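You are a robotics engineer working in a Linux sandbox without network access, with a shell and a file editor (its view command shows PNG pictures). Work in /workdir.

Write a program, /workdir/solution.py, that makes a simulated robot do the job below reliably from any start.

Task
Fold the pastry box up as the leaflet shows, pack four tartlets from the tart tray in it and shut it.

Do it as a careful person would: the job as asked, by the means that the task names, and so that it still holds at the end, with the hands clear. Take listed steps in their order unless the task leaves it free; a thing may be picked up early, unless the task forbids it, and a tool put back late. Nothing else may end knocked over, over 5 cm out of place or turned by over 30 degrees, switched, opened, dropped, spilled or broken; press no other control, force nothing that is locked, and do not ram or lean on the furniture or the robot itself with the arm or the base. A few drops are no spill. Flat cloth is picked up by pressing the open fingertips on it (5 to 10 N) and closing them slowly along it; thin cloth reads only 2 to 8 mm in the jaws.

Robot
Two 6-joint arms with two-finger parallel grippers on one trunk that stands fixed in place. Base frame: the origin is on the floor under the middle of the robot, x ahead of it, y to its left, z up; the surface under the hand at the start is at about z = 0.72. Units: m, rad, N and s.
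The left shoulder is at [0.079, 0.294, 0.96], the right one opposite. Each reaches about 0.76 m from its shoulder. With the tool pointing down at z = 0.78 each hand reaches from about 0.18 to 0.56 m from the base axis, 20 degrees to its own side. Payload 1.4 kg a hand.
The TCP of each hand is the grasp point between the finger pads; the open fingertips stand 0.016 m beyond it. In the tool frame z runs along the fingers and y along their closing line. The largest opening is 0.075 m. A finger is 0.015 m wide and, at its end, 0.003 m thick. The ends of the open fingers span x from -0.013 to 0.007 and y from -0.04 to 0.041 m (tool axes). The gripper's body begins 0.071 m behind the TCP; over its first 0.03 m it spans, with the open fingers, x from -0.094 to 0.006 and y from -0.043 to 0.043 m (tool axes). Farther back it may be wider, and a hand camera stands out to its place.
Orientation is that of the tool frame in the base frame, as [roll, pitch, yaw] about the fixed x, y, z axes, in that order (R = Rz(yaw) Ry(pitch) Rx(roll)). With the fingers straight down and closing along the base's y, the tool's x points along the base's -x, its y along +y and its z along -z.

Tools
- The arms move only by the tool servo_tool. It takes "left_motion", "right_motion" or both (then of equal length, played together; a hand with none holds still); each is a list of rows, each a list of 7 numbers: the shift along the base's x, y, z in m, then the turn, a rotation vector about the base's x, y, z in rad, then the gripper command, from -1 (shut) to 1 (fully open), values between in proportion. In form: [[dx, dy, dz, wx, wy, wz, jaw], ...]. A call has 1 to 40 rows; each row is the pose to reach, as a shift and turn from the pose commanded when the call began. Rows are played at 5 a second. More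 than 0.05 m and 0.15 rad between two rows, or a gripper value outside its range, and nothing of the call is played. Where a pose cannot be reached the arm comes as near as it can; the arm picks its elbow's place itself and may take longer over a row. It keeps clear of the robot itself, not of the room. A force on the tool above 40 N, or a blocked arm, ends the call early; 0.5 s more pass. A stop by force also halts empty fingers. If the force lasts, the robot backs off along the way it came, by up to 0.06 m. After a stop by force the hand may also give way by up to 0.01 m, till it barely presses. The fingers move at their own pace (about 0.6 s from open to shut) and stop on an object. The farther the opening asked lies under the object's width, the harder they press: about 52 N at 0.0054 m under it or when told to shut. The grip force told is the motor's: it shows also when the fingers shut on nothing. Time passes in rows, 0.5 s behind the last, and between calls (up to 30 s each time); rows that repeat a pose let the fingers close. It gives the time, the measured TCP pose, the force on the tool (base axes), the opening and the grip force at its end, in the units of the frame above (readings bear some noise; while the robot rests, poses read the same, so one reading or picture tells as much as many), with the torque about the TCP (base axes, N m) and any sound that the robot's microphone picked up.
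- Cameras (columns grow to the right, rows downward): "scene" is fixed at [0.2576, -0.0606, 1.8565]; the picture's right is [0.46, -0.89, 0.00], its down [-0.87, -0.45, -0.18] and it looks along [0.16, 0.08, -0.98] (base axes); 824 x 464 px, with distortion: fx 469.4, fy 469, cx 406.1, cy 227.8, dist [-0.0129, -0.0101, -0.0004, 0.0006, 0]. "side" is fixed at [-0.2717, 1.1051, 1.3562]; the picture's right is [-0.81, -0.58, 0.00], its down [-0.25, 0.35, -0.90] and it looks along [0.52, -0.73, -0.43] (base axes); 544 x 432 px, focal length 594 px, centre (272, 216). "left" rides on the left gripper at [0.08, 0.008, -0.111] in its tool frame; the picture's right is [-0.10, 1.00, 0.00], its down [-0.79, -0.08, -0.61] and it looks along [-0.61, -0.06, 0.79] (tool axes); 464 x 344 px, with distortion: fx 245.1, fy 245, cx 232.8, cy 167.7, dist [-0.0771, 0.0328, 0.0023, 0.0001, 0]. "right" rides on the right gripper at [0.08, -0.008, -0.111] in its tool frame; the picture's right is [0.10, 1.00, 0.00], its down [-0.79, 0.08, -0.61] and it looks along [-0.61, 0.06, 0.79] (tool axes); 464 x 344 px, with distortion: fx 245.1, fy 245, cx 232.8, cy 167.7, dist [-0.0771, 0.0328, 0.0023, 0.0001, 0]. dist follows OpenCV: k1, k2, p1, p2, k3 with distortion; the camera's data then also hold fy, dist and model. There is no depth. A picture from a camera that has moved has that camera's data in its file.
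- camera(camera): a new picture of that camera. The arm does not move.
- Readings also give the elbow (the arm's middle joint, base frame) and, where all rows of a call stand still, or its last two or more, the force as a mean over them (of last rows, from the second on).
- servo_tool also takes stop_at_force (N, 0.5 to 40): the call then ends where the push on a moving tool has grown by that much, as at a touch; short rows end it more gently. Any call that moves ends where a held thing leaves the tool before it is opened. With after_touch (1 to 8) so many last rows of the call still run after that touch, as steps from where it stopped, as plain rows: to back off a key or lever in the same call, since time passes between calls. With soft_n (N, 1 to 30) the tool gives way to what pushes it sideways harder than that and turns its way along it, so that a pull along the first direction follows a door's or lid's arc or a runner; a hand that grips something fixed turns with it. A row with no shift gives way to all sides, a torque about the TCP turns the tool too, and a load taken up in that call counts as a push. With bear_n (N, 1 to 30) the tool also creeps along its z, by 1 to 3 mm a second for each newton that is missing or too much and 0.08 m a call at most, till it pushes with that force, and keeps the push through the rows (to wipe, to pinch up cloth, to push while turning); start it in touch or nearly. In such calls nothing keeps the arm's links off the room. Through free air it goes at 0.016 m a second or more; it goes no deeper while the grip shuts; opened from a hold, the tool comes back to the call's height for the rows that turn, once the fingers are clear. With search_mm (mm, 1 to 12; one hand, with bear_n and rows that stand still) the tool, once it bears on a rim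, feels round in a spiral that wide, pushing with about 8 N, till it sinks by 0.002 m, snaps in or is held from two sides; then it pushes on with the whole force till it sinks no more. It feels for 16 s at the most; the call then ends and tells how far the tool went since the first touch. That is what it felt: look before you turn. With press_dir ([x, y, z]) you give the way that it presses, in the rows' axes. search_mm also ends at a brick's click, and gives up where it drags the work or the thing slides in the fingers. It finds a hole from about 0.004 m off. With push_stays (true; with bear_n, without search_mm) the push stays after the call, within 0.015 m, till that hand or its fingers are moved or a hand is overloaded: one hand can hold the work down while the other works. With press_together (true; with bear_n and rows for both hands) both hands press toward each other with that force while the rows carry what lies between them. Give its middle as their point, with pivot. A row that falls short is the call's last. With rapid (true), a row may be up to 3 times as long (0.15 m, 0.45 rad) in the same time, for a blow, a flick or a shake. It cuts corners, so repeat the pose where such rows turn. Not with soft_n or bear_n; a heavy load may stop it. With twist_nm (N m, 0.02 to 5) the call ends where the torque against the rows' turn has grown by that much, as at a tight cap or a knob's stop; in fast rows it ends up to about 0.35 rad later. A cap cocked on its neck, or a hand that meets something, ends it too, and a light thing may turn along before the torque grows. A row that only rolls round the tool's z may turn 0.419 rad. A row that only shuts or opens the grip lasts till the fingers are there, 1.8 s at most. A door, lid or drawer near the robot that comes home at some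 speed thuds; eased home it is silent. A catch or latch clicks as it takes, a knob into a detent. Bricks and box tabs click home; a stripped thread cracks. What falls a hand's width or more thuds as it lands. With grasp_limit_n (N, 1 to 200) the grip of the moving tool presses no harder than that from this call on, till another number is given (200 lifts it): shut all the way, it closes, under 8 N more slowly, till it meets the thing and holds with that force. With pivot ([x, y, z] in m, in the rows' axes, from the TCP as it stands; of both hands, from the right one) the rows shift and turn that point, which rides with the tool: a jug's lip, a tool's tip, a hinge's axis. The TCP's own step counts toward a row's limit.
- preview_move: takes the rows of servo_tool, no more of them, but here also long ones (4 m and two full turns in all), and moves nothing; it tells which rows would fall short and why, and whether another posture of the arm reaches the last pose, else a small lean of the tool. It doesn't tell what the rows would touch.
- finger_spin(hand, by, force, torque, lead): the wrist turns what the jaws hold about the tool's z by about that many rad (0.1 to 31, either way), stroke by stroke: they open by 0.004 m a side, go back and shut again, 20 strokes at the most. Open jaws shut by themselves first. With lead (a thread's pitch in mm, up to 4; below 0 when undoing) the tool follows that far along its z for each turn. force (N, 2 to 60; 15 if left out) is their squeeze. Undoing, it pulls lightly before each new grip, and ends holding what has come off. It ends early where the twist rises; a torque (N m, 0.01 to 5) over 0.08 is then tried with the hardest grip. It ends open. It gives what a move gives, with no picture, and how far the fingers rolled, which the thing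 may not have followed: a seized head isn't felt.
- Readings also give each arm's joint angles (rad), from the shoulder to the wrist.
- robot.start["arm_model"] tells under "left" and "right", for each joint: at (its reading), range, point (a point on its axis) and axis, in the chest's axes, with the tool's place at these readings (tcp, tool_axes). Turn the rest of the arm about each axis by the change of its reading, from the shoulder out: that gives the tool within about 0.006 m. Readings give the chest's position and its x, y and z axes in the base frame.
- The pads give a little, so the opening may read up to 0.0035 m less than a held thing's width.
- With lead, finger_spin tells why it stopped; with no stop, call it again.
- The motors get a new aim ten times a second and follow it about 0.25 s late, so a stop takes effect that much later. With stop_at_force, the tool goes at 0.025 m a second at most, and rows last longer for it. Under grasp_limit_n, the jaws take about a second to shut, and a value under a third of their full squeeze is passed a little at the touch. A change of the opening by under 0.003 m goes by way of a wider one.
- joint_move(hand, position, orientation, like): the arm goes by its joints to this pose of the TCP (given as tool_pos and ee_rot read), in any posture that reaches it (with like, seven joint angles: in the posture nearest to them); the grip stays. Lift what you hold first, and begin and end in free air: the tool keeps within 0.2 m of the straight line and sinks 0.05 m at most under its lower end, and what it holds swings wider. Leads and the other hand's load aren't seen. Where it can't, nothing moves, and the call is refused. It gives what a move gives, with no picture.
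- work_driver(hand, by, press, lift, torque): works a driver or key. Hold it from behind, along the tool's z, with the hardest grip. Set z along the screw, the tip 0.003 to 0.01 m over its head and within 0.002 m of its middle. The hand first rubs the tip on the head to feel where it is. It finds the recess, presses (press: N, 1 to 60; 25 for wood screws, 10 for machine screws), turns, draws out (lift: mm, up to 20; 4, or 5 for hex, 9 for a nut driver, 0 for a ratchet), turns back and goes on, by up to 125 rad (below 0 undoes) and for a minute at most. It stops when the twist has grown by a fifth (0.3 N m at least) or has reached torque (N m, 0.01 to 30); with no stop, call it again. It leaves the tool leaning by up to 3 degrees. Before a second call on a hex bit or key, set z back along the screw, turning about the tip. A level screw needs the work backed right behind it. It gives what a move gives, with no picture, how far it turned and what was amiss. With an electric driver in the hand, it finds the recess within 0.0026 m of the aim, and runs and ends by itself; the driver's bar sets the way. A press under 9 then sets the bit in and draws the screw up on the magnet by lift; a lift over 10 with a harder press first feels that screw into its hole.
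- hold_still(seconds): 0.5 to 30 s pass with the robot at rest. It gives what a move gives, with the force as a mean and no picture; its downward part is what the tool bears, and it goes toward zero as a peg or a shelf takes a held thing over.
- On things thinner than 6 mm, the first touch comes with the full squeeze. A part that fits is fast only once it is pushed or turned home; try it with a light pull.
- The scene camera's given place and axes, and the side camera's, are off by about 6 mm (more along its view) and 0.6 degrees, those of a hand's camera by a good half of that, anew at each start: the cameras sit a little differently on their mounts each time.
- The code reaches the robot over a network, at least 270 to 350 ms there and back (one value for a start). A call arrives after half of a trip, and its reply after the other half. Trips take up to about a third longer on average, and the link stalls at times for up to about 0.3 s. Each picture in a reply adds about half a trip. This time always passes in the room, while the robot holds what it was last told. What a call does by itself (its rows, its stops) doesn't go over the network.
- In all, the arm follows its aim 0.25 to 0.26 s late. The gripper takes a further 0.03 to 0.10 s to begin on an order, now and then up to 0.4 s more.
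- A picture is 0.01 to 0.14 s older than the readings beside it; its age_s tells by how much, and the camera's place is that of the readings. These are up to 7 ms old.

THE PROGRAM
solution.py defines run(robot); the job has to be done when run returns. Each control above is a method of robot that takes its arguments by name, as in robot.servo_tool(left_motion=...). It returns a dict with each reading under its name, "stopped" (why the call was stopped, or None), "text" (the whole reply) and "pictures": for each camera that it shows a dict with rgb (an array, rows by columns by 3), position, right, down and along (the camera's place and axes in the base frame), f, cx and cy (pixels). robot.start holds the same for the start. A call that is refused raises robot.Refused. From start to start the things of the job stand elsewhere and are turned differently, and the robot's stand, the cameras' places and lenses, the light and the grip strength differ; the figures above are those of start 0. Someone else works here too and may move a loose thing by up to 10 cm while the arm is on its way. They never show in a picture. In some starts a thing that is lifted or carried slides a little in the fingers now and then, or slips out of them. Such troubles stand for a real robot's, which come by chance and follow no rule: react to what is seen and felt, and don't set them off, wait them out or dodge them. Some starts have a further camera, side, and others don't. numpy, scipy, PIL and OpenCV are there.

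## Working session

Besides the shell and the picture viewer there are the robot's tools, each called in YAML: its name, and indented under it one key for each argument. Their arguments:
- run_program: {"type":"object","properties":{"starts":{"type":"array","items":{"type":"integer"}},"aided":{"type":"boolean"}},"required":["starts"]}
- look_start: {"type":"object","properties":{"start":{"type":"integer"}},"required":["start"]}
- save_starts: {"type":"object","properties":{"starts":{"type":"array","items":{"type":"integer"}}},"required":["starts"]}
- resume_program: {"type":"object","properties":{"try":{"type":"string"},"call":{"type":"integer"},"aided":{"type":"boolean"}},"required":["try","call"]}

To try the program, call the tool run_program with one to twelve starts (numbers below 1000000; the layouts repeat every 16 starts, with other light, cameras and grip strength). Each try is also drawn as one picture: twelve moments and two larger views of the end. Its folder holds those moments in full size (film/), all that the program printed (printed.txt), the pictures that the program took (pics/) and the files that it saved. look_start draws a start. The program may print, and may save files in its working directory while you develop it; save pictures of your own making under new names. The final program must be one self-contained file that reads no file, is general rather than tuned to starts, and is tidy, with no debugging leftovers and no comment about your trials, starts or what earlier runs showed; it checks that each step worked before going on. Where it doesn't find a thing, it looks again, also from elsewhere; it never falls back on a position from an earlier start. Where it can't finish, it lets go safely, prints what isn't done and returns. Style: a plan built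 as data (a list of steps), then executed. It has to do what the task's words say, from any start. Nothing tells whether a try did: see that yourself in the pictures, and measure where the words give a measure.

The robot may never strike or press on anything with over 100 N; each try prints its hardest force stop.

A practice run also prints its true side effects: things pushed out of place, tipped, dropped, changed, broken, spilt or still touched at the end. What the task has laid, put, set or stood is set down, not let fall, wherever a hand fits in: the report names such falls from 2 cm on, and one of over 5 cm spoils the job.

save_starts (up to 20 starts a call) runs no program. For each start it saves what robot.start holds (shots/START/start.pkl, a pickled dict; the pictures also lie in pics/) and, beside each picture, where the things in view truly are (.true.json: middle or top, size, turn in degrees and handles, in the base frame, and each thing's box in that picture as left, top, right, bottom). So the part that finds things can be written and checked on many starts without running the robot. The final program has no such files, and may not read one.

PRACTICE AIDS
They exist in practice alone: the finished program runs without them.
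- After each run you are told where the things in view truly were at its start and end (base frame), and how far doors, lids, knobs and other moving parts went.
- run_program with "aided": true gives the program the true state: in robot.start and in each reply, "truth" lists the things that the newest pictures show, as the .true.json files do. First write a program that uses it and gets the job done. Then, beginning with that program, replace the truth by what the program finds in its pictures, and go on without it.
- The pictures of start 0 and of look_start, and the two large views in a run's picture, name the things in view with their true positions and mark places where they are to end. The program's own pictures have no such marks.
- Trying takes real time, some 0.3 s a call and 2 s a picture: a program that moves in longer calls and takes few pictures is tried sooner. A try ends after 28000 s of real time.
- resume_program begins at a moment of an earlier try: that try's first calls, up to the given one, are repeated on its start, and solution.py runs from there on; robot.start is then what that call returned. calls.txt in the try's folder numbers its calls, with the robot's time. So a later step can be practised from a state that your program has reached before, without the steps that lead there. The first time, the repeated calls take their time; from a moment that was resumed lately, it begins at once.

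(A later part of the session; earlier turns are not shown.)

```bash
cd /workdir && ls && cp steps.py old/steps_v12.py && cp core.py old/core_v12.py && wc -l core.py steps.py dev.py && cat core.py
```

```text
__pycache__
col.npy
core.py
dev.py
dv.py
ed.py
fits.py
lib.py
lid.sh
m0.err
m0.txt
m13.err
m13.txt
mk.py
mock.py
mont.py
old
pics
runs
seg.sh
sg.sh
shots
show.py
sol_keep.py
solution.py
start0
steps.py
t10.py
t11.py
t12.py
t13.py
t14.py
t15.py
t16.py
t17.py
t18.py
t2.py
t3.py
t4.py
t5.py
t6.py
t7.py
t8.py
t9.py
t_cal.py
t_col.py
t_ekf.py
t_stiff.py
t_tip.py
tl.sh
trip.py
v
vis.py
  678 core.py
 1044 steps.py
  158 dev.py
 1880 total
import copy
import itertools
from collections import namedtuple

import cv2
import numpy as np
from scipy.spatial.transform import Rotation

# Lengths are in mm and angles in degrees, except in the joint model and in the robot's calls.
TABLE = 720.0
CARD = 3.0
HANDS = ("left", "right")


class Failed(Exception):
    """A try at a step went wrong."""


# ------------------------------------------------------------------ poses (4 x 4 matrices)

def shift(x=0.0, y=0.0, z=0.0):
    T = np.eye(4)
    T[:3, 3] = x, y, z
    return T


def turn(x=0.0, y=0.0, z=0.0):
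    """The turn by a rotation vector."""
    T = np.eye(4)
    T[:3, :3] = cv2.Rodrigues(np.radians([x, y, z]).astype(float))[0]
    return T


def inverse(T):
    return np.linalg.inv(T)


def apply(T, points):
    return np.asarray(points, float) @ T[:3, :3].T + T[:3, 3]


def turn_between(A, B):
    """The rotation vector that takes A's axes to B's."""
    return np.degrees(Rotation.from_matrix(B[:3, :3] @ A[:3, :3].T).as_rotvec())


def between(A, B, part):
    T = turn(*part * turn_between(A, B)) @ A
    T[:3, 3] = A[:3, 3] + part * (B[:3, 3] - A[:3, 3])
    return T


def standing(x, y, yaw):
    """The pose of a thing on the bench."""
    return shift(x, y, TABLE) @ turn(z=yaw)


def about(point, x=0.0, y=0.0, z=0.0):
    return shift(*point) @ turn(x, y, z) @ shift(*-np.array(point))


def unit(v):
    return v / (np.linalg.norm(v, axis=-1, keepdims=True) + 1e-12)


def sin(a):
    return np.sin(np.radians(a))


def cos(a):
    return np.cos(np.radians(a))


# ------------------------------------------------------------------ the arms

JOINT_LOW = np.degrees([-2.583, -1.536, 0.035, -1.536, 0.035, -2.059])
JOINT_HIGH = np.degrees([3.019, 2.059, 3.054, 1.536, 3.107, 2.059])
STIFFNESS = np.array([80, 80, 80, 10, 10, 10.0])  # N m / rad
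FLANGE = np.array([44.0, 0.0, 166.3])
UPPER_ARM, FOREARM, WRIST = 264.0, 252.2, 74.0


def shoulder(hand):
    return np.array([60.0, 300.0 if hand == "left" else -300.0, 960.0])


def joints(hand, T):
    """The joint angles for a tool pose, and how far the arm is stretched."""
    w = apply(T, -FLANGE) - shoulder(hand)
    azimuth = np.degrees(np.arctan2(w[1], w[0]))
    Q = turn(z=-azimuth) @ T
    out = np.degrees(np.arctan2(Q[0, 2], -Q[2, 2]))
    side = np.degrees(np.arcsin(np.clip(Q[1, 2], -1, 1)))
    r, v = np.hypot(w[0], w[1]) - 20 - WRIST * sin(out), w[2] + WRIST * cos(out)
    stretch = np.hypot(r, v)
    bend = np.degrees(np.arccos(np.clip(
        (stretch ** 2 - UPPER_ARM ** 2 - FOREARM ** 2) / (2 * UPPER_ARM * FOREARM), -1, 1)))
    lift = np.degrees(np.arctan2(r, v) - np.arctan2(FOREARM * sin(bend), UPPER_ARM + FOREARM * cos(bend)))
    elbow = bend + 13.76
    M = (turn(y=-out) @ turn(x=side) @ turn(y=180)).T[:3, :3] @ Q[:3, :3]
    roll = np.degrees(np.arctan2(M[1, 0], M[0, 0]))
    return np.array([azimuth, lift, elbow, 180 - lift - elbow - out, 90 + side, roll]), stretch


def links(hand, q):
    """The frames of the upper arm, forearm, wrist, hand and tool."""
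    upper = shift(*shoulder(hand)) @ turn(z=q[0]) @ shift(20) @ turn(y=q[1])
    fore = upper @ shift(z=UPPER_ARM) @ turn(y=q[2] - 90)
    wrist = fore @ shift(245, 0, 60) @ turn(y=q[3] - 90)
    palm = wrist @ shift(z=-WRIST) @ turn(x=q[4] - 90)
    return upper, fore, wrist, palm, palm @ turn(y=180) @ turn(z=q[5]) @ shift(*FLANGE)


def margin(hand, T):
    """How far a pose lies within the arm's range: below 0 it is out of reach."""
    q, stretch = joints(hand, T)
    return min((q - JOINT_LOW).min() - 2, (JOINT_HIGH - q).min() - 2, (498 - stretch) / 2)


LIMBS = [  # link, two points on it, the radius at each
    (1, (30, 0, 50), (225, 0, 62), 45, 30),
    (2, (-7, 0, 4), (69, 0, -72), 48, 35),
    (4, (-44, 0, -130), (-44, 0, -175), 32, 32),
    (4, (-15, 0, -101), (90, 0, -126), 8, 14),
    (4, (-86, -52, -76), (-86, 52, -76), 10, 10),
    (4, (-5, -50, -85), (-5, 50, -85), 8, 8),
    (4, (-5, -22, -10), (-40, -42, -55), 8, 8),
    (4, (-5, 22, -10), (-40, 42, -55), 8, 8),
]
RADII = np.concatenate([np.linspace(*limb[3:], 5) for limb in LIMBS])


def hull(hand, T):
    """The middles of balls that fill the forearm and the hand."""
    frames = [*links(hand, joints(hand, T)[0])[:4], T]
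    return np.concatenate([apply(frames[link], np.linspace(a, b, 5)) for link, a, b, _, _ in LIMBS])


def trunk_gap(balls):
    return (np.linalg.norm(np.maximum(balls[:, ::2] - [164, 876], 0), axis=1) - RADII).min()


def arm_gap(balls, others):
    return (np.linalg.norm(balls[:, None] - others, axis=2) - RADII[:, None] - RADII).min()


def pushing(hand, T, force, point):
    """The pose to command so that the soft arm, standing at T, exerts a force at a point of the tool."""
    q = joints(hand, T)[0]
    tips = [apply(links(hand, q + dq)[-1], point) for dq in np.r_[[np.zeros(6)], 0.01 * np.eye(6)]]
    torque = (tips[1:] - tips[0]) / np.radians(0.01) / 1000 @ force
    return links(hand, q + np.degrees(torque / STIFFNESS))[-1] @ inverse(links(hand, q)[-1]) @ T


def loads(hand, q):
    """The weight's torque on the shoulder, elbow and two wrist joints, each near 1 at its largest."""
    upper, fore, wrist, palm, tool = links(hand, q)
    mass = apply(tool, [-40, 0, -110])

    def lever(frame, axis, point):
        return np.cross(point - frame[:3, 3], [0, 0, -1]) @ frame[:3, axis]
    return np.array([(0.5 * lever(upper, 1, fore[:3, 3]) + 0.5 * lever(upper, 1, mass)) / 300,
                     (0.5 * lever(fore, 1, wrist[:3, 3]) + 0.5 * lever(fore, 1, mass)) / 250,
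                     lever(wrist, 1, mass) / 100, lever(palm, 0, mass) / 50])


# ------------------------------------------------------------------ the blank
# Box frame: the origin is under the middle of the bottom, y points to the lid and z up.

def mirrored(outline):
    return [(-x, y) for x, y in outline][::-1]


def symmetric(half):
    return half + mirrored(half)


SIDE = [(81.5, -83), (118.5, -83), (118.5, 83), (81.5, 83)]
FRONT_EAR = [(84.5, -83), (84.5, -130), (106, -130), (117.5, -110), (117.5, -83)]
BACK_EAR = [(84.5, 83), (117.5, 83), (117.5, 107), (106, 127), (84.5, 127)]
WING = [(76.5, 128), (88, 135), (105, 160), (105, 268), (76.5, 279)]
PANELS = {  # name: parent, a point of the crease, its axis, outline
    "base": (None, None, None, symmetric([(81.5, -86.5), (81.5, 86.5)])),
    "RS": ("base", (81.5, 0), (0, -1), SIDE),
    "LS": ("base", (-81.5, 0), (0, 1), mirrored(SIDE)),
    "RFE": ("RS", (0, -83), (-1, 0), FRONT_EAR),
    "LFE": ("LS", (0, -83), (-1, 0), mirrored(FRONT_EAR)),
    "RBE": ("RS", (0, 83), (1, 0), BACK_EAR),
    "LBE": ("LS", (0, 83), (1, 0), mirrored(BACK_EAR)),
    "FW": ("base", (0, -86.5), (-1, 0), symmetric([(82, -123.5), (82, -86.5)])),
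    "WT": ("FW", (0, -123.5), (-1, 0), symmetric([(78, -130.5), (78, -123.5)])),
    "IW": ("WT", (0, -130.5), (-1, 0), symmetric([(77, -166), (78, -130.5)])),
    "BW": ("base", (0, 86.5), (1, 0), symmetric([(81, 86.5), (81, 123.5)])),
    "LID": ("BW", (0, 123.5), (1, 0), symmetric([(76.5, 123.5), (76.5, 286)])),
    "RW": ("LID", (76.5, 0), (0, -1), WING),
    "LW": ("LID", (-76.5, 0), (0, 1), mirrored(WING)),
    "TUCK": ("LID", (0, 286), (1, 0), symmetric([(72, 286), (60, 315)])),
}
NAMES = list(PANELS)
CREASES = NAMES[1:]
OUTLINES = [np.array(PANELS[name][3], float) for name in NAMES]


def panel_frames(angles):
    """For each panel, the pose that takes its points from the flat blank to the folded one."""
    frames = [np.eye(4)]
    for name, angle in zip(CREASES, angles):
        parent, point, axis, _ = PANELS[name]
        frames.append(frames[NAMES.index(parent)] @ shift(*point, CARD / 2) @ turn(*angle * np.array(axis))
                      @ shift(-point[0], -point[1], -CARD / 2))
    return np.array(frames)


def on_panels(frames, panel, points):
    return np.einsum("nij,nj->ni", frames[panel, :3, :3], points) + frames[panel, :3, 3]


def rim_samples():
    rows = []
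    for k, outline in enumerate(OUTLINES):
        for a, b in zip(outline, np.roll(outline, -1, 0)):
            count = max(1, int(np.linalg.norm(b - a) / 4))
            rows += [[k, *(a + (b - a) * (i + 0.5) / count), 0, *unit(b - a), 0] for i in range(count)]
    rows = np.array(rows)
    return rows[:, 0].astype(int), rows[:, 1:4], rows[:, 4:7]


RIM_PANEL, RIM_POINT, RIM_ALONG = rim_samples()
RIM_OUT = np.cross(RIM_ALONG, [0, 0, 1])
FACE_POINT = 0.7 * RIM_POINT + 0.3 * np.array([[*o.mean(0), 0] for o in OUTLINES])[RIM_PANEL]


def beyond(outline, points):
    """How far points lie outside a convex outline: below 0 they are within it."""
    out = unit(np.roll(outline, -1, 0) - outline)[:, ::-1] * [1, -1]
    return (points[..., :2] @ out.T - (outline * out).sum(1)).max(-1)


def card_gap(frames, points, names=NAMES):
    """About how far each point is from the nearest of some panels."""
    gaps = []
    for k in map(NAMES.index, names):
        local = apply(inverse(frames[k]), points)
        gaps.append(np.maximum(beyond(OUTLINES[k], local), abs(local[:, 2] - CARD / 2) - CARD / 2))
    return np.min(gaps, 0)


def first_hit(frames, eye, rays):
    """The distance at which each ray meets the card, and the panel that it meets (-1: none)."""
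    nearest, which = np.full(len(rays), np.inf), np.full(len(rays), -1)
    for k, outline in enumerate(OUTLINES):
        e, v = apply(inverse(frames[k]), eye), rays @ frames[k, :3, :3]
        sides = np.roll(outline, -1, 0) - outline
        for z in (0, CARD):
            s = (z - e[2]) / np.where(abs(v[:, 2]) < 1e-9, 1e-9, v[:, 2])
            q = (e[:2] + s[:, None] * v[:, :2])[:, None] - outline
            hit = (q[..., 1] * sides[:, 0] >= q[..., 0] * sides[:, 1]).all(1) & (s > 0) & (s < nearest)
            nearest[hit], which[hit] = s[hit], k
    return nearest, which


# ------------------------------------------------------------------ pictures

class View:
    """A picture with its camera's data, and the tool's read pose if a hand carries the camera."""

    def __init__(self, camera, picture, tool=None):
        self.camera, self.tool, self.rgb = camera, tool, picture["rgb"]
        self.size = np.array(self.rgb.shape[1::-1])
        self.focal = np.array([picture["f"], picture.get("fy", picture["f"])])
        self.centre = np.array([picture["cx"], picture["cy"]])
        self.dist = np.array(picture.get("dist", np.zeros(5)), float)
        self.pose = shift(*1000 * np.array(picture["position"]))
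        u, _, vt = np.linalg.svd(np.array([picture["right"], picture["down"], picture["along"]]).T)
        self.pose[:3, :3] = u @ vt
        self.smooth = cv2.GaussianBlur(self.rgb.astype(np.float32), (0, 0), 0.7)
        log = np.log(self.smooth + 4)
        self.red, self.yellow = log[..., 0] - log[..., 1], log[..., 1] - log[..., 2]

    def pixels(self, points):
        """Where points, given in the camera's axes, show in the picture."""
        x, y = np.moveaxis(points[..., :2] / np.maximum(points[..., 2:], 1), -1, 0)
        k1, k2, p1, p2, k3 = self.dist
        r = np.minimum(x * x + y * y, 2.0)
        g = 1 + k1 * r + k2 * r ** 2 + k3 * r ** 3
        return np.stack([x * g + 2 * p1 * x * y + p2 * (r + 2 * x * x),
                         y * g + 2 * p2 * x * y + p1 * (r + 2 * y * y)], -1) * self.focal + self.centre

    def shows(self, points, border=4):
        uv = self.pixels(points)
        return (uv > border).all(-1) & (uv < self.size - 1 - border).all(-1) & (points[..., 2] > 20)


def sample(image, uv):
    uv = uv.astype(np.float32)
    return cv2.remap(image, uv[..., 0], uv[..., 1], cv2.INTER_LINEAR, borderValue=0)


def card_map(view, frames):
    """+1 on card, -1 on the background, 0 where a dark hand hides it; frames are in the camera's axes."""
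    points = on_panels(frames, RIM_PANEL, FACE_POINT)
    u, v = view.pixels(points[view.shows(points)]).round().astype(int).T
    red, warm, green = view.red, view.red + view.yellow, view.smooth[..., 1]
    seed = (warm[v, u] > 0.25) & (red[v, u] > 0.04) & (green[v, u] > 20)
    if seed.sum() < 10:
        return np.zeros_like(red)
    red0, warm0, green0 = (np.median(m[v[seed], u[seed]]) for m in (red, warm, green))
    card = np.clip(np.minimum.reduce([(red - red0 + 0.09) / 0.05, (warm - warm0 + 0.24) / 0.12,
                                      (red0 + 0.25 - red) / 0.07]), -1, 1)
    dark = np.clip((0.72 * green0 - green) / (0.12 * green0), 0, 1)
    return np.where(card < 0, card * (1 - dark), card).astype(np.float32)


def silhouette(view, frames):
    """The card's outline against the background: panels, points on them, pixels and outward normals."""
    eye = np.array([inverse(F)[:3, 3] for F in frames])[RIM_PANEL]
    points = RIM_POINT.copy()
    points[:, 2] = np.where((((eye - points) * RIM_OUT).sum(1) > 0) == (eye[:, 2] > CARD / 2), 0, CARD)
    X = on_panels(frames, RIM_PANEL, points)
    along, out = (on_panels(frames, RIM_PANEL, points + d) - X for d in (RIM_ALONG, RIM_OUT))
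    side = unit(np.cross(X, along))
    side *= np.sign((side * out).sum(1))[:, None]
    uv = view.pixels(X)
    normal = unit(view.pixels(X + 0.1 * along) - uv)[:, ::-1] * [1, -1]
    normal *= np.sign(((view.pixels(X + 0.1 * side) - uv) * normal).sum(1))[:, None]
    keep = np.flatnonzero(view.shows(X))
    for gap in (1.5, 4):
        keep = keep[first_hit(frames, np.zeros(3), unit(X[keep]) + side[keep] * gap / view.focal[0])[1] < 0]
    return RIM_PANEL[keep], points[keep], uv[keep], normal[keep]


def find_edges(card, uv, normal, reach):
    """The step from card to background along each normal: its pixel, whether found, whether in view."""
    steps = np.arange(-reach - 4, reach + 4.1, 0.5)
    profile = sample(card, uv[:, None] + steps[:, None] * normal[:, None])
    total = np.c_[np.zeros(len(uv)), np.cumsum(profile, 1)]
    j = np.arange(8, len(steps) - 8)
    inner, outer = (total[:, j] - total[:, j - 8]) / 8, (total[:, j + 9] - total[:, j + 1]) / 8
    best = np.arange(len(uv)), (inner - outer - 0.3 * (steps[j] / reach) ** 2).argmax(1)
    return (uv + steps[j][best[1]][:, None] * normal, (inner[best] > 0.3) & (outer[best] < -0.3),
            abs(profile).mean(1) > 0.6)


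def coarse_shift(view, card, frames, reach=80):
    """The shift in the picture that best lays the model over the card map."""
    step = 4
    u, v = np.meshgrid(*(np.arange(-reach, n + reach, step) for n in view.size))
    rays = np.c_[(np.c_[u.ravel(), v.ravel()] - view.centre) / view.focal, np.ones(u.size)]
    inside = (first_hit(frames, np.zeros(3), rays)[1] >= 0).reshape(u.shape).astype(np.float32)
< truncated lines 408-434 >
..., step=4, half=85):
    """For turns all round, how well the box's shape covers the brown on the bench at best: rows of score, x, y, yaw."""
    grid, uv, shown = from_above(view, eye, 0, step)
    red, yellow, green = (sample(image, uv) for image in (view.red, view.yellow, view.smooth[..., 1].copy()))
    grey = shown & (red + yellow < np.percentile((red + yellow)[shown], 10) + 0.12)
    off = np.hypot((red - np.median(red[grey]) - 0.18) / 0.07, (yellow - np.median(yellow[grey]) - 0.29) / 0.15)
    card = np.clip(3 - 3 * off, -1, 1) * (shown & ((off < 1) | (green > 0.5 * np.percentile(green[grey], 75))))
    card, eye, rows = np.pad(card.astype(np.float32), half), eye[:3, 3] - [*near, TABLE], []
    for yaw in range(-90, 270, 4):
        inside = np.zeros((2 * half + 1,) * 2, np.float32)
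        for frame, outline in zip(frames, OUTLINES):
            corners = apply(turn(z=yaw) @ frame, np.c_[outline, np.zeros(len(outline))])
            cast = eye[:2] + (corners - eye)[:, :2] * eye[2] / np.maximum(eye[2] - corners[:, 2:], 50)
            cv2.fillConvexPoly(inside, np.round(cast[:, ::-1] / step + half).astype(np.int32), 1)
        score = cv2.matchTemplate(card, 2 * inside - cv2.dilate(inside, np.ones((11, 11))), cv2.TM_CCORR)
        _, most, _, (column, row) = cv2.minMaxLoc(score)
        rows.append([most, *grid[row, column], yaw])
    return np.array(rows)


def find_tartlets(view, eye, step=1.5):
    """The middles of the round red fillings that lie in a yellow crust."""
    grid, uv, shown = from_above(view, eye, 20, step)
    red = ((sample(view.red, uv) > 0.75) & shown).astype(np.uint8)
    crust = sample(view.yellow, uv) - np.median(view.yellow) > 0.3
    found = []
    for blob in cv2.findContours(cv2.morphologyEx(red, cv2.MORPH_CLOSE, np.ones((3, 3))), cv2.RETR_EXTERNAL, cv2.CHAIN_APPROX_NONE)[0]:
        (v, u), radius = cv2.minEnclosingCircle(blob)
        if 15 < radius * step < 28:
            middle = grid[0, 0] + step * np.array([u, v])
            off = np.linalg.norm(grid - middle, axis=2)
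            if red[off < 8].mean() > 0.5 and red[off < radius * step].mean() > 0.6 and crust[abs(off - radius * step - 2) < 2].mean() > 0.12:
                found.append(middle)
    return found


# ------------------------------------------------------------------ what is known

class Belief:
    """A Kalman filter over the errors of arms and cameras, the box's pose and its creases' angles."""

    PARTS = {  # name: mean, standard deviation
        **{hand + " joints": ([0] * 6, [2, 1.5, 2, 2.5, 2, 2.5]) for hand in HANDS},
        **{hand + " sag": ([0.9, 1.5, 0.5, 0.3], [0.8, 0.8, 0.6, 0.5]) for hand in HANDS},
        **{hand: ([0] * 6, [2.5] * 3 + [0.35] * 3) for hand in HANDS},
        "scene": ([0] * 6, [6, 6, 9] + [0.6] * 3),
        "play": ([0] * 6, [0.15, 0.1, 0.1, 0.2, 0.3, 0.3]),
        "box": ([0] * 3, [8, 8, 3]),
        **{name: ([0], [0.2]) for name in CREASES},
    }

    def __init__(self):
        ends = np.cumsum([len(mean) for mean, _ in self.PARTS.values()])
        self.at = {name: np.arange(end - len(part[0]), end) for (name, part), end in zip(self.PARTS.items(), ends)}
        self.x = np.concatenate([mean for mean, _ in self.PARTS.values()]).astype(float)
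        self.cov = np.diag(np.concatenate([spread for _, spread in self.PARTS.values()]) ** 2)

    def __getitem__(self, name):
        return self.x[self.at[name]].squeeze()[()]

    def spread(self, name):
        return np.sqrt(np.diag(self.cov)[self.at[name]]).squeeze()[()]

    def expect(self, name, value, spread):
        """Replace what is known of a part."""
        i = self.at[name]
        self.x[i], self.cov[i], self.cov[:, i] = value, 0, 0
        self.cov[i, i] = np.square(spread)

    def loosen(self, name, spread):
        self.cov[self.at[name], self.at[name]] += np.square(spread)

    def box(self):
        return standing(*self["box"])

    def panels(self):
        return self.box() @ panel_frames(self.x[-len(CREASES):])

    def true(self, hand, read):
        """Where a tool truly is that reads this pose."""
        q = joints(hand, read)[0]
        error = self[hand + " joints"] + self["play"] + np.r_[0, self[hand + " sag"] * loads(hand, q), 0]
        return links(hand, q + error)[-1] @ inverse(links(hand, q)[-1]) @ read

    def read(self, hand, true):
        """What a tool reads that truly is at this pose."""
        read = true
        for _ in range(4):
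            read = read @ inverse(self.true(hand, read)) @ true
        return read

    def mount(self, view):
        """The camera's pose on its tool or, for a fixed one, in the room."""
        error = self[view.camera]
        pose = view.pose if view.tool is None else inverse(view.tool) @ view.pose
        return pose @ shift(*error[:3]) @ turn(*error[3:])

    def eye(self, view):
        return self.mount(view) if view.tool is None else self.true(view.camera, view.tool) @ self.mount(view)

    def correct(self, prior, names, residuals, noise, scale):
        """One step of an iterated, robust update from the prior state; returns the covariance after it."""
        index = np.concatenate([self.at[name] for name in names])
        e, slopes = residuals(), []
        for i in index:
            self.x[i] += 0.01
            slopes.append((residuals() - e) / 0.01)
            self.x[i] -= 0.01
        J = np.array(slopes).T
        weighted = J.T / (1 + (e / scale) ** 2) ** 2 / noise ** 2
        gain = self.cov[:, index] @ np.linalg.inv(np.eye(len(index)) + weighted @ J @ self.cov[np.ix_(index, index)])
        self.x = prior - gain @ weighted @ (e - J @ (self.x - prior)[index])
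        return self.cov - gain @ weighted @ J @ self.cov[index]

    def see_fingers(self, view, opening):
        """Learn from the fingertips in a hand's picture how its camera sits."""
        tips = np.array([[5, side * (opening / 2 + 2.4), 16] for side in (-1, 1)])

        def pixels():
            return view.pixels(apply(inverse(self.mount(view)), tips))
        found = [find_fingertip(view, uv) for uv in pixels()]
        if any(uv is None for uv in found):
            return False
        prior = self.x.copy()
        for _ in range(2):
            cov = self.correct(prior, [view.camera], lambda: (pixels() - found).ravel(), 1.2, 15)
        self.cov = cov
        return True

    def see_box(self, view, wide=False):
        """Fit the card's outline to a picture. Returns the share of it that fits; a poor fit is dropped."""
        prior, names = self.x.copy(), [view.camera, "box"] + CREASES
        if view.tool is not None:
            names += [view.camera + " joints", view.camera + " sag", "play"]

        def frames():
            return inverse(self.eye(view)) @ self.panels()
        card, share = card_map(view, frames()), 0.0
        if wide:
            panel, points, uv, _ = silhouette(view, frames())
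            aim = uv + coarse_shift(view, card, frames())
            for _ in range(2 if len(uv) else 0):
                self.correct(prior, names, lambda: (view.pixels(on_panels(frames(), panel, points)) - aim).ravel(), 30, 99)
        for reach in (30, 20, 20, 12, 8, 5, 3) if wide else (20, 12, 8, 5, 3):
            panel, points, uv, normal = silhouette(view, frames())
            if len(uv) < 15:
                break
            edge, found, in_view = find_edges(card, uv, normal, reach)
            if found.sum() < 15:
                break

            def residuals():
                return ((view.pixels(on_panels(frames(), panel, points)) - edge) * normal).sum(1)[found]
            for _ in range(2):
                cov = self.correct(prior, names, residuals, max(2.0, 0.4 * reach), max(1.2, 0.3 * reach))
        else:
            share = (abs(residuals()) < 1.5).sum() / max((in_view | found).sum(), 25)
        if share < 0.5:
            self.x = prior
        else:
            self.cov = cov
            self.expect("play", *self.PARTS["play"])
            if view.tool is not None:
                self.loosen(view.camera + " joints", 0.06)
        return share

    def find_box(self, view):
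        """Search a whole picture for the box, either way round. Returns the share that fits, and the new belief."""
        rows, fits = search_box(view, self.eye(view), panel_frames(self.x[-len(CREASES):]), self["box"][:2]), []
        best = rows[rows[:, 0].argmax()]
        for row in best, max(rows[cos(rows[:, 3] - best[3]) < 0], key=lambda row: row[0]):
            belief = copy.deepcopy(self)
            belief.expect("box", row[1:], [12, 12, 4])
            fits.append((belief.see_box(view) * max(0, row[0]) / max(1, best[0]), belief))
        return max(fits, key=lambda fit: fit[0])


# ------------------------------------------------------------------ driving the robot

def finger(side, opening, x=0.0):
    """The end of a finger's inner face in the tool frame; side is the sign of its y."""
    return np.array([x, side * opening / 2, 16.0])


def finger_points(side, opening):
    """Points on a finger's faces in the tool frame, from its end up."""
    return np.array([(x, side * (opening / 2 + y), 16 - h) for h in np.arange(0, 70, 2.0)
                     for y in (0, 3 + 0.36 * h) for x in np.linspace(6, -9 - 0.75 * h, 4)])


def tool(at, heading, roll=0.0, pitch=0.0, point=finger(0, 0)):
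    """The tool pose that puts one of its points at a place.

    The camera's side faces the heading; the top leans by roll to the tool's +y and by pitch to the camera's side.
    """
    return shift(*at) @ turn(z=heading) @ turn(x=roll) @ turn(y=pitch) @ turn(x=180) @ shift(*-point)


# A leg of a path ends at a pose, with an opening (None: as before) and a force exerted at a tool point.
Leg = namedtuple("Leg", "pose jaw push point", defaults=(None, (0, 0, 0), (0, 0, 16)))


class Cell:
    """The robot and what is known of the room. Poses are true ones, in the box frame."""

    def __init__(self, robot):
        self.robot, self.reply, self.belief, self.clicks = robot, robot.start, Belief(), 0
        self.aim = {hand: self.reading(hand) for hand in HANDS}
        self.mounts = {hand: inverse(self.aim[hand]) @ View(hand, robot.start["pictures"][hand]).pose
                       for hand in HANDS if hand in robot.start["pictures"]}
        self.trim = {hand: np.zeros(6) for hand in HANDS}
        self.goal = {hand: None for hand in HANDS}
        self.jaw = {hand: min(75.0, self.opening(hand)) for hand in HANDS}

    def note(self, reply):
        self.reply = {**self.reply, **reply}
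        self.clicks += "click" in reply["text"]

    def wait(self, seconds):
        self.note(self.robot.hold_still(seconds=seconds))

    def reading(self, hand):
        T = shift(*1000 * np.array(self.reply[hand + "_tool_pos"]))
        T[:3, :3] = Rotation.from_euler("xyz", self.reply[hand + "_ee_rot"]).as_matrix()
        return T

    def opening(self, hand):
        return 1000 * self.reply[hand + "_gripper_width"]

    def force(self, hand):
        return np.array(self.reply[hand + "_contact_force"]) @ self.belief.box()[:3, :3]

    def pose(self, hand):
        return inverse(self.belief.box()) @ self.belief.true(hand, self.reading(hand))

    def command(self, hand, leg):
        box = self.belief.box()
        read = pushing(hand, self.belief.read(hand, box @ leg.pose), box[:3, :3] @ leg.push, leg.point)
        T = turn(*self.trim[hand][3:]) @ read
        T[:3, 3] = read[:3, 3] + self.trim[hand][:3]
        return T

    def move(self, speed=150, **paths):
        """Play the hands' paths together, leg by leg. Returns whether they ran to their ends."""
        options = {key: paths.pop(key) for key in list(paths) if key not in HANDS}
        rows = {hand: [] for hand in paths}
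        last = {hand: (self.aim[hand], self.jaw[hand]) for hand in paths}
        for i in range(max(map(len, paths.values()))):
            ends = {}
            for hand, path in paths.items():
                leg = path[min(i, len(path) - 1)]
                leg = self.goal[hand] = Leg(*leg) if isinstance(leg, tuple) else Leg(leg)
                ends[hand] = self.command(hand, leg), last[hand][1] if leg.jaw is None else leg.jaw
            count = 1 + int(max(max(np.linalg.norm((ends[h][0] - last[h][0])[:3, 3]) * 5 / speed,
                                    np.linalg.norm(turn_between(last[h][0], ends[h][0])) / min(8, 2 + speed / 12))
                                for h in paths))
            for hand in paths:
                (A, a), (B, b) = last[hand], ends[hand]
                rows[hand] += [(between(A, B, k / count), a + (b - a) * k / count) for k in range(1, count + 1)]
            last = ends
        for first in range(0, len(rows[hand]), 40):
            if not self.play({hand: rows[hand][first:first + 40] for hand in rows}, options):
                return False
        return True

    def play(self, rows, options):
        motions = {hand + "_motion": [[*map(float, (T - self.aim[hand])[:3, 3] / 1000),
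                                       *map(float, np.radians(turn_between(self.aim[hand], T))),
                                       float(np.clip(jaw / 37.5 - 1, -1, 1))] for T, jaw in rows[hand]]
                   for hand in rows}
        self.note(self.robot.servo_tool(**motions, **options))
        done = not self.reply["stopped"] and "out of reach" not in self.reply["text"]
        for hand in rows:
            self.aim[hand], self.jaw[hand] = rows[hand][-1]
        for hand in () if done else HANDS if self.reply["stopped"] else rows:
            self.aim[hand], self.trim[hand] = self.reading(hand), np.zeros(6)
        return done

    def lag(self, hand):
        """How far the tool falls short of its goal: shift and turn in the room's axes."""
        want, has = self.belief.read(hand, self.belief.box() @ self.goal[hand].pose), self.reading(hand)
        return np.r_[(want - has)[:3, 3], turn_between(has, want)]

    def settle(self, *hands, within=1.2, limit=12):
        """Trim the commands of hands in free air till they are at their goals."""
        for _ in range(3):
            off = [h for h in hands if np.linalg.norm(self.lag(h)[:3]) > within or np.linalg.norm(self.lag(h)[3:]) > 1.5]
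            if not off:
                return
            for hand in off:
                self.trim[hand] = np.clip(self.trim[hand] + self.lag(hand), -limit, limit)
            self.move(**{hand: [self.goal[hand]] for hand in off})

    def view(self, camera):
        """A new picture; it is taken again if the hand was still on its way."""
        for again in (True, False):
            self.note(self.robot.camera(camera=camera))
            view = View(camera, self.reply["pictures"][camera])
            if camera in HANDS:
                view.tool = view.pose @ inverse(self.mounts[camera])
            if view.tool is None or not again or np.linalg.norm((view.tool - self.reading(camera))[:3, 3]) < 4:
                return view
            self.wait(0.5)
```

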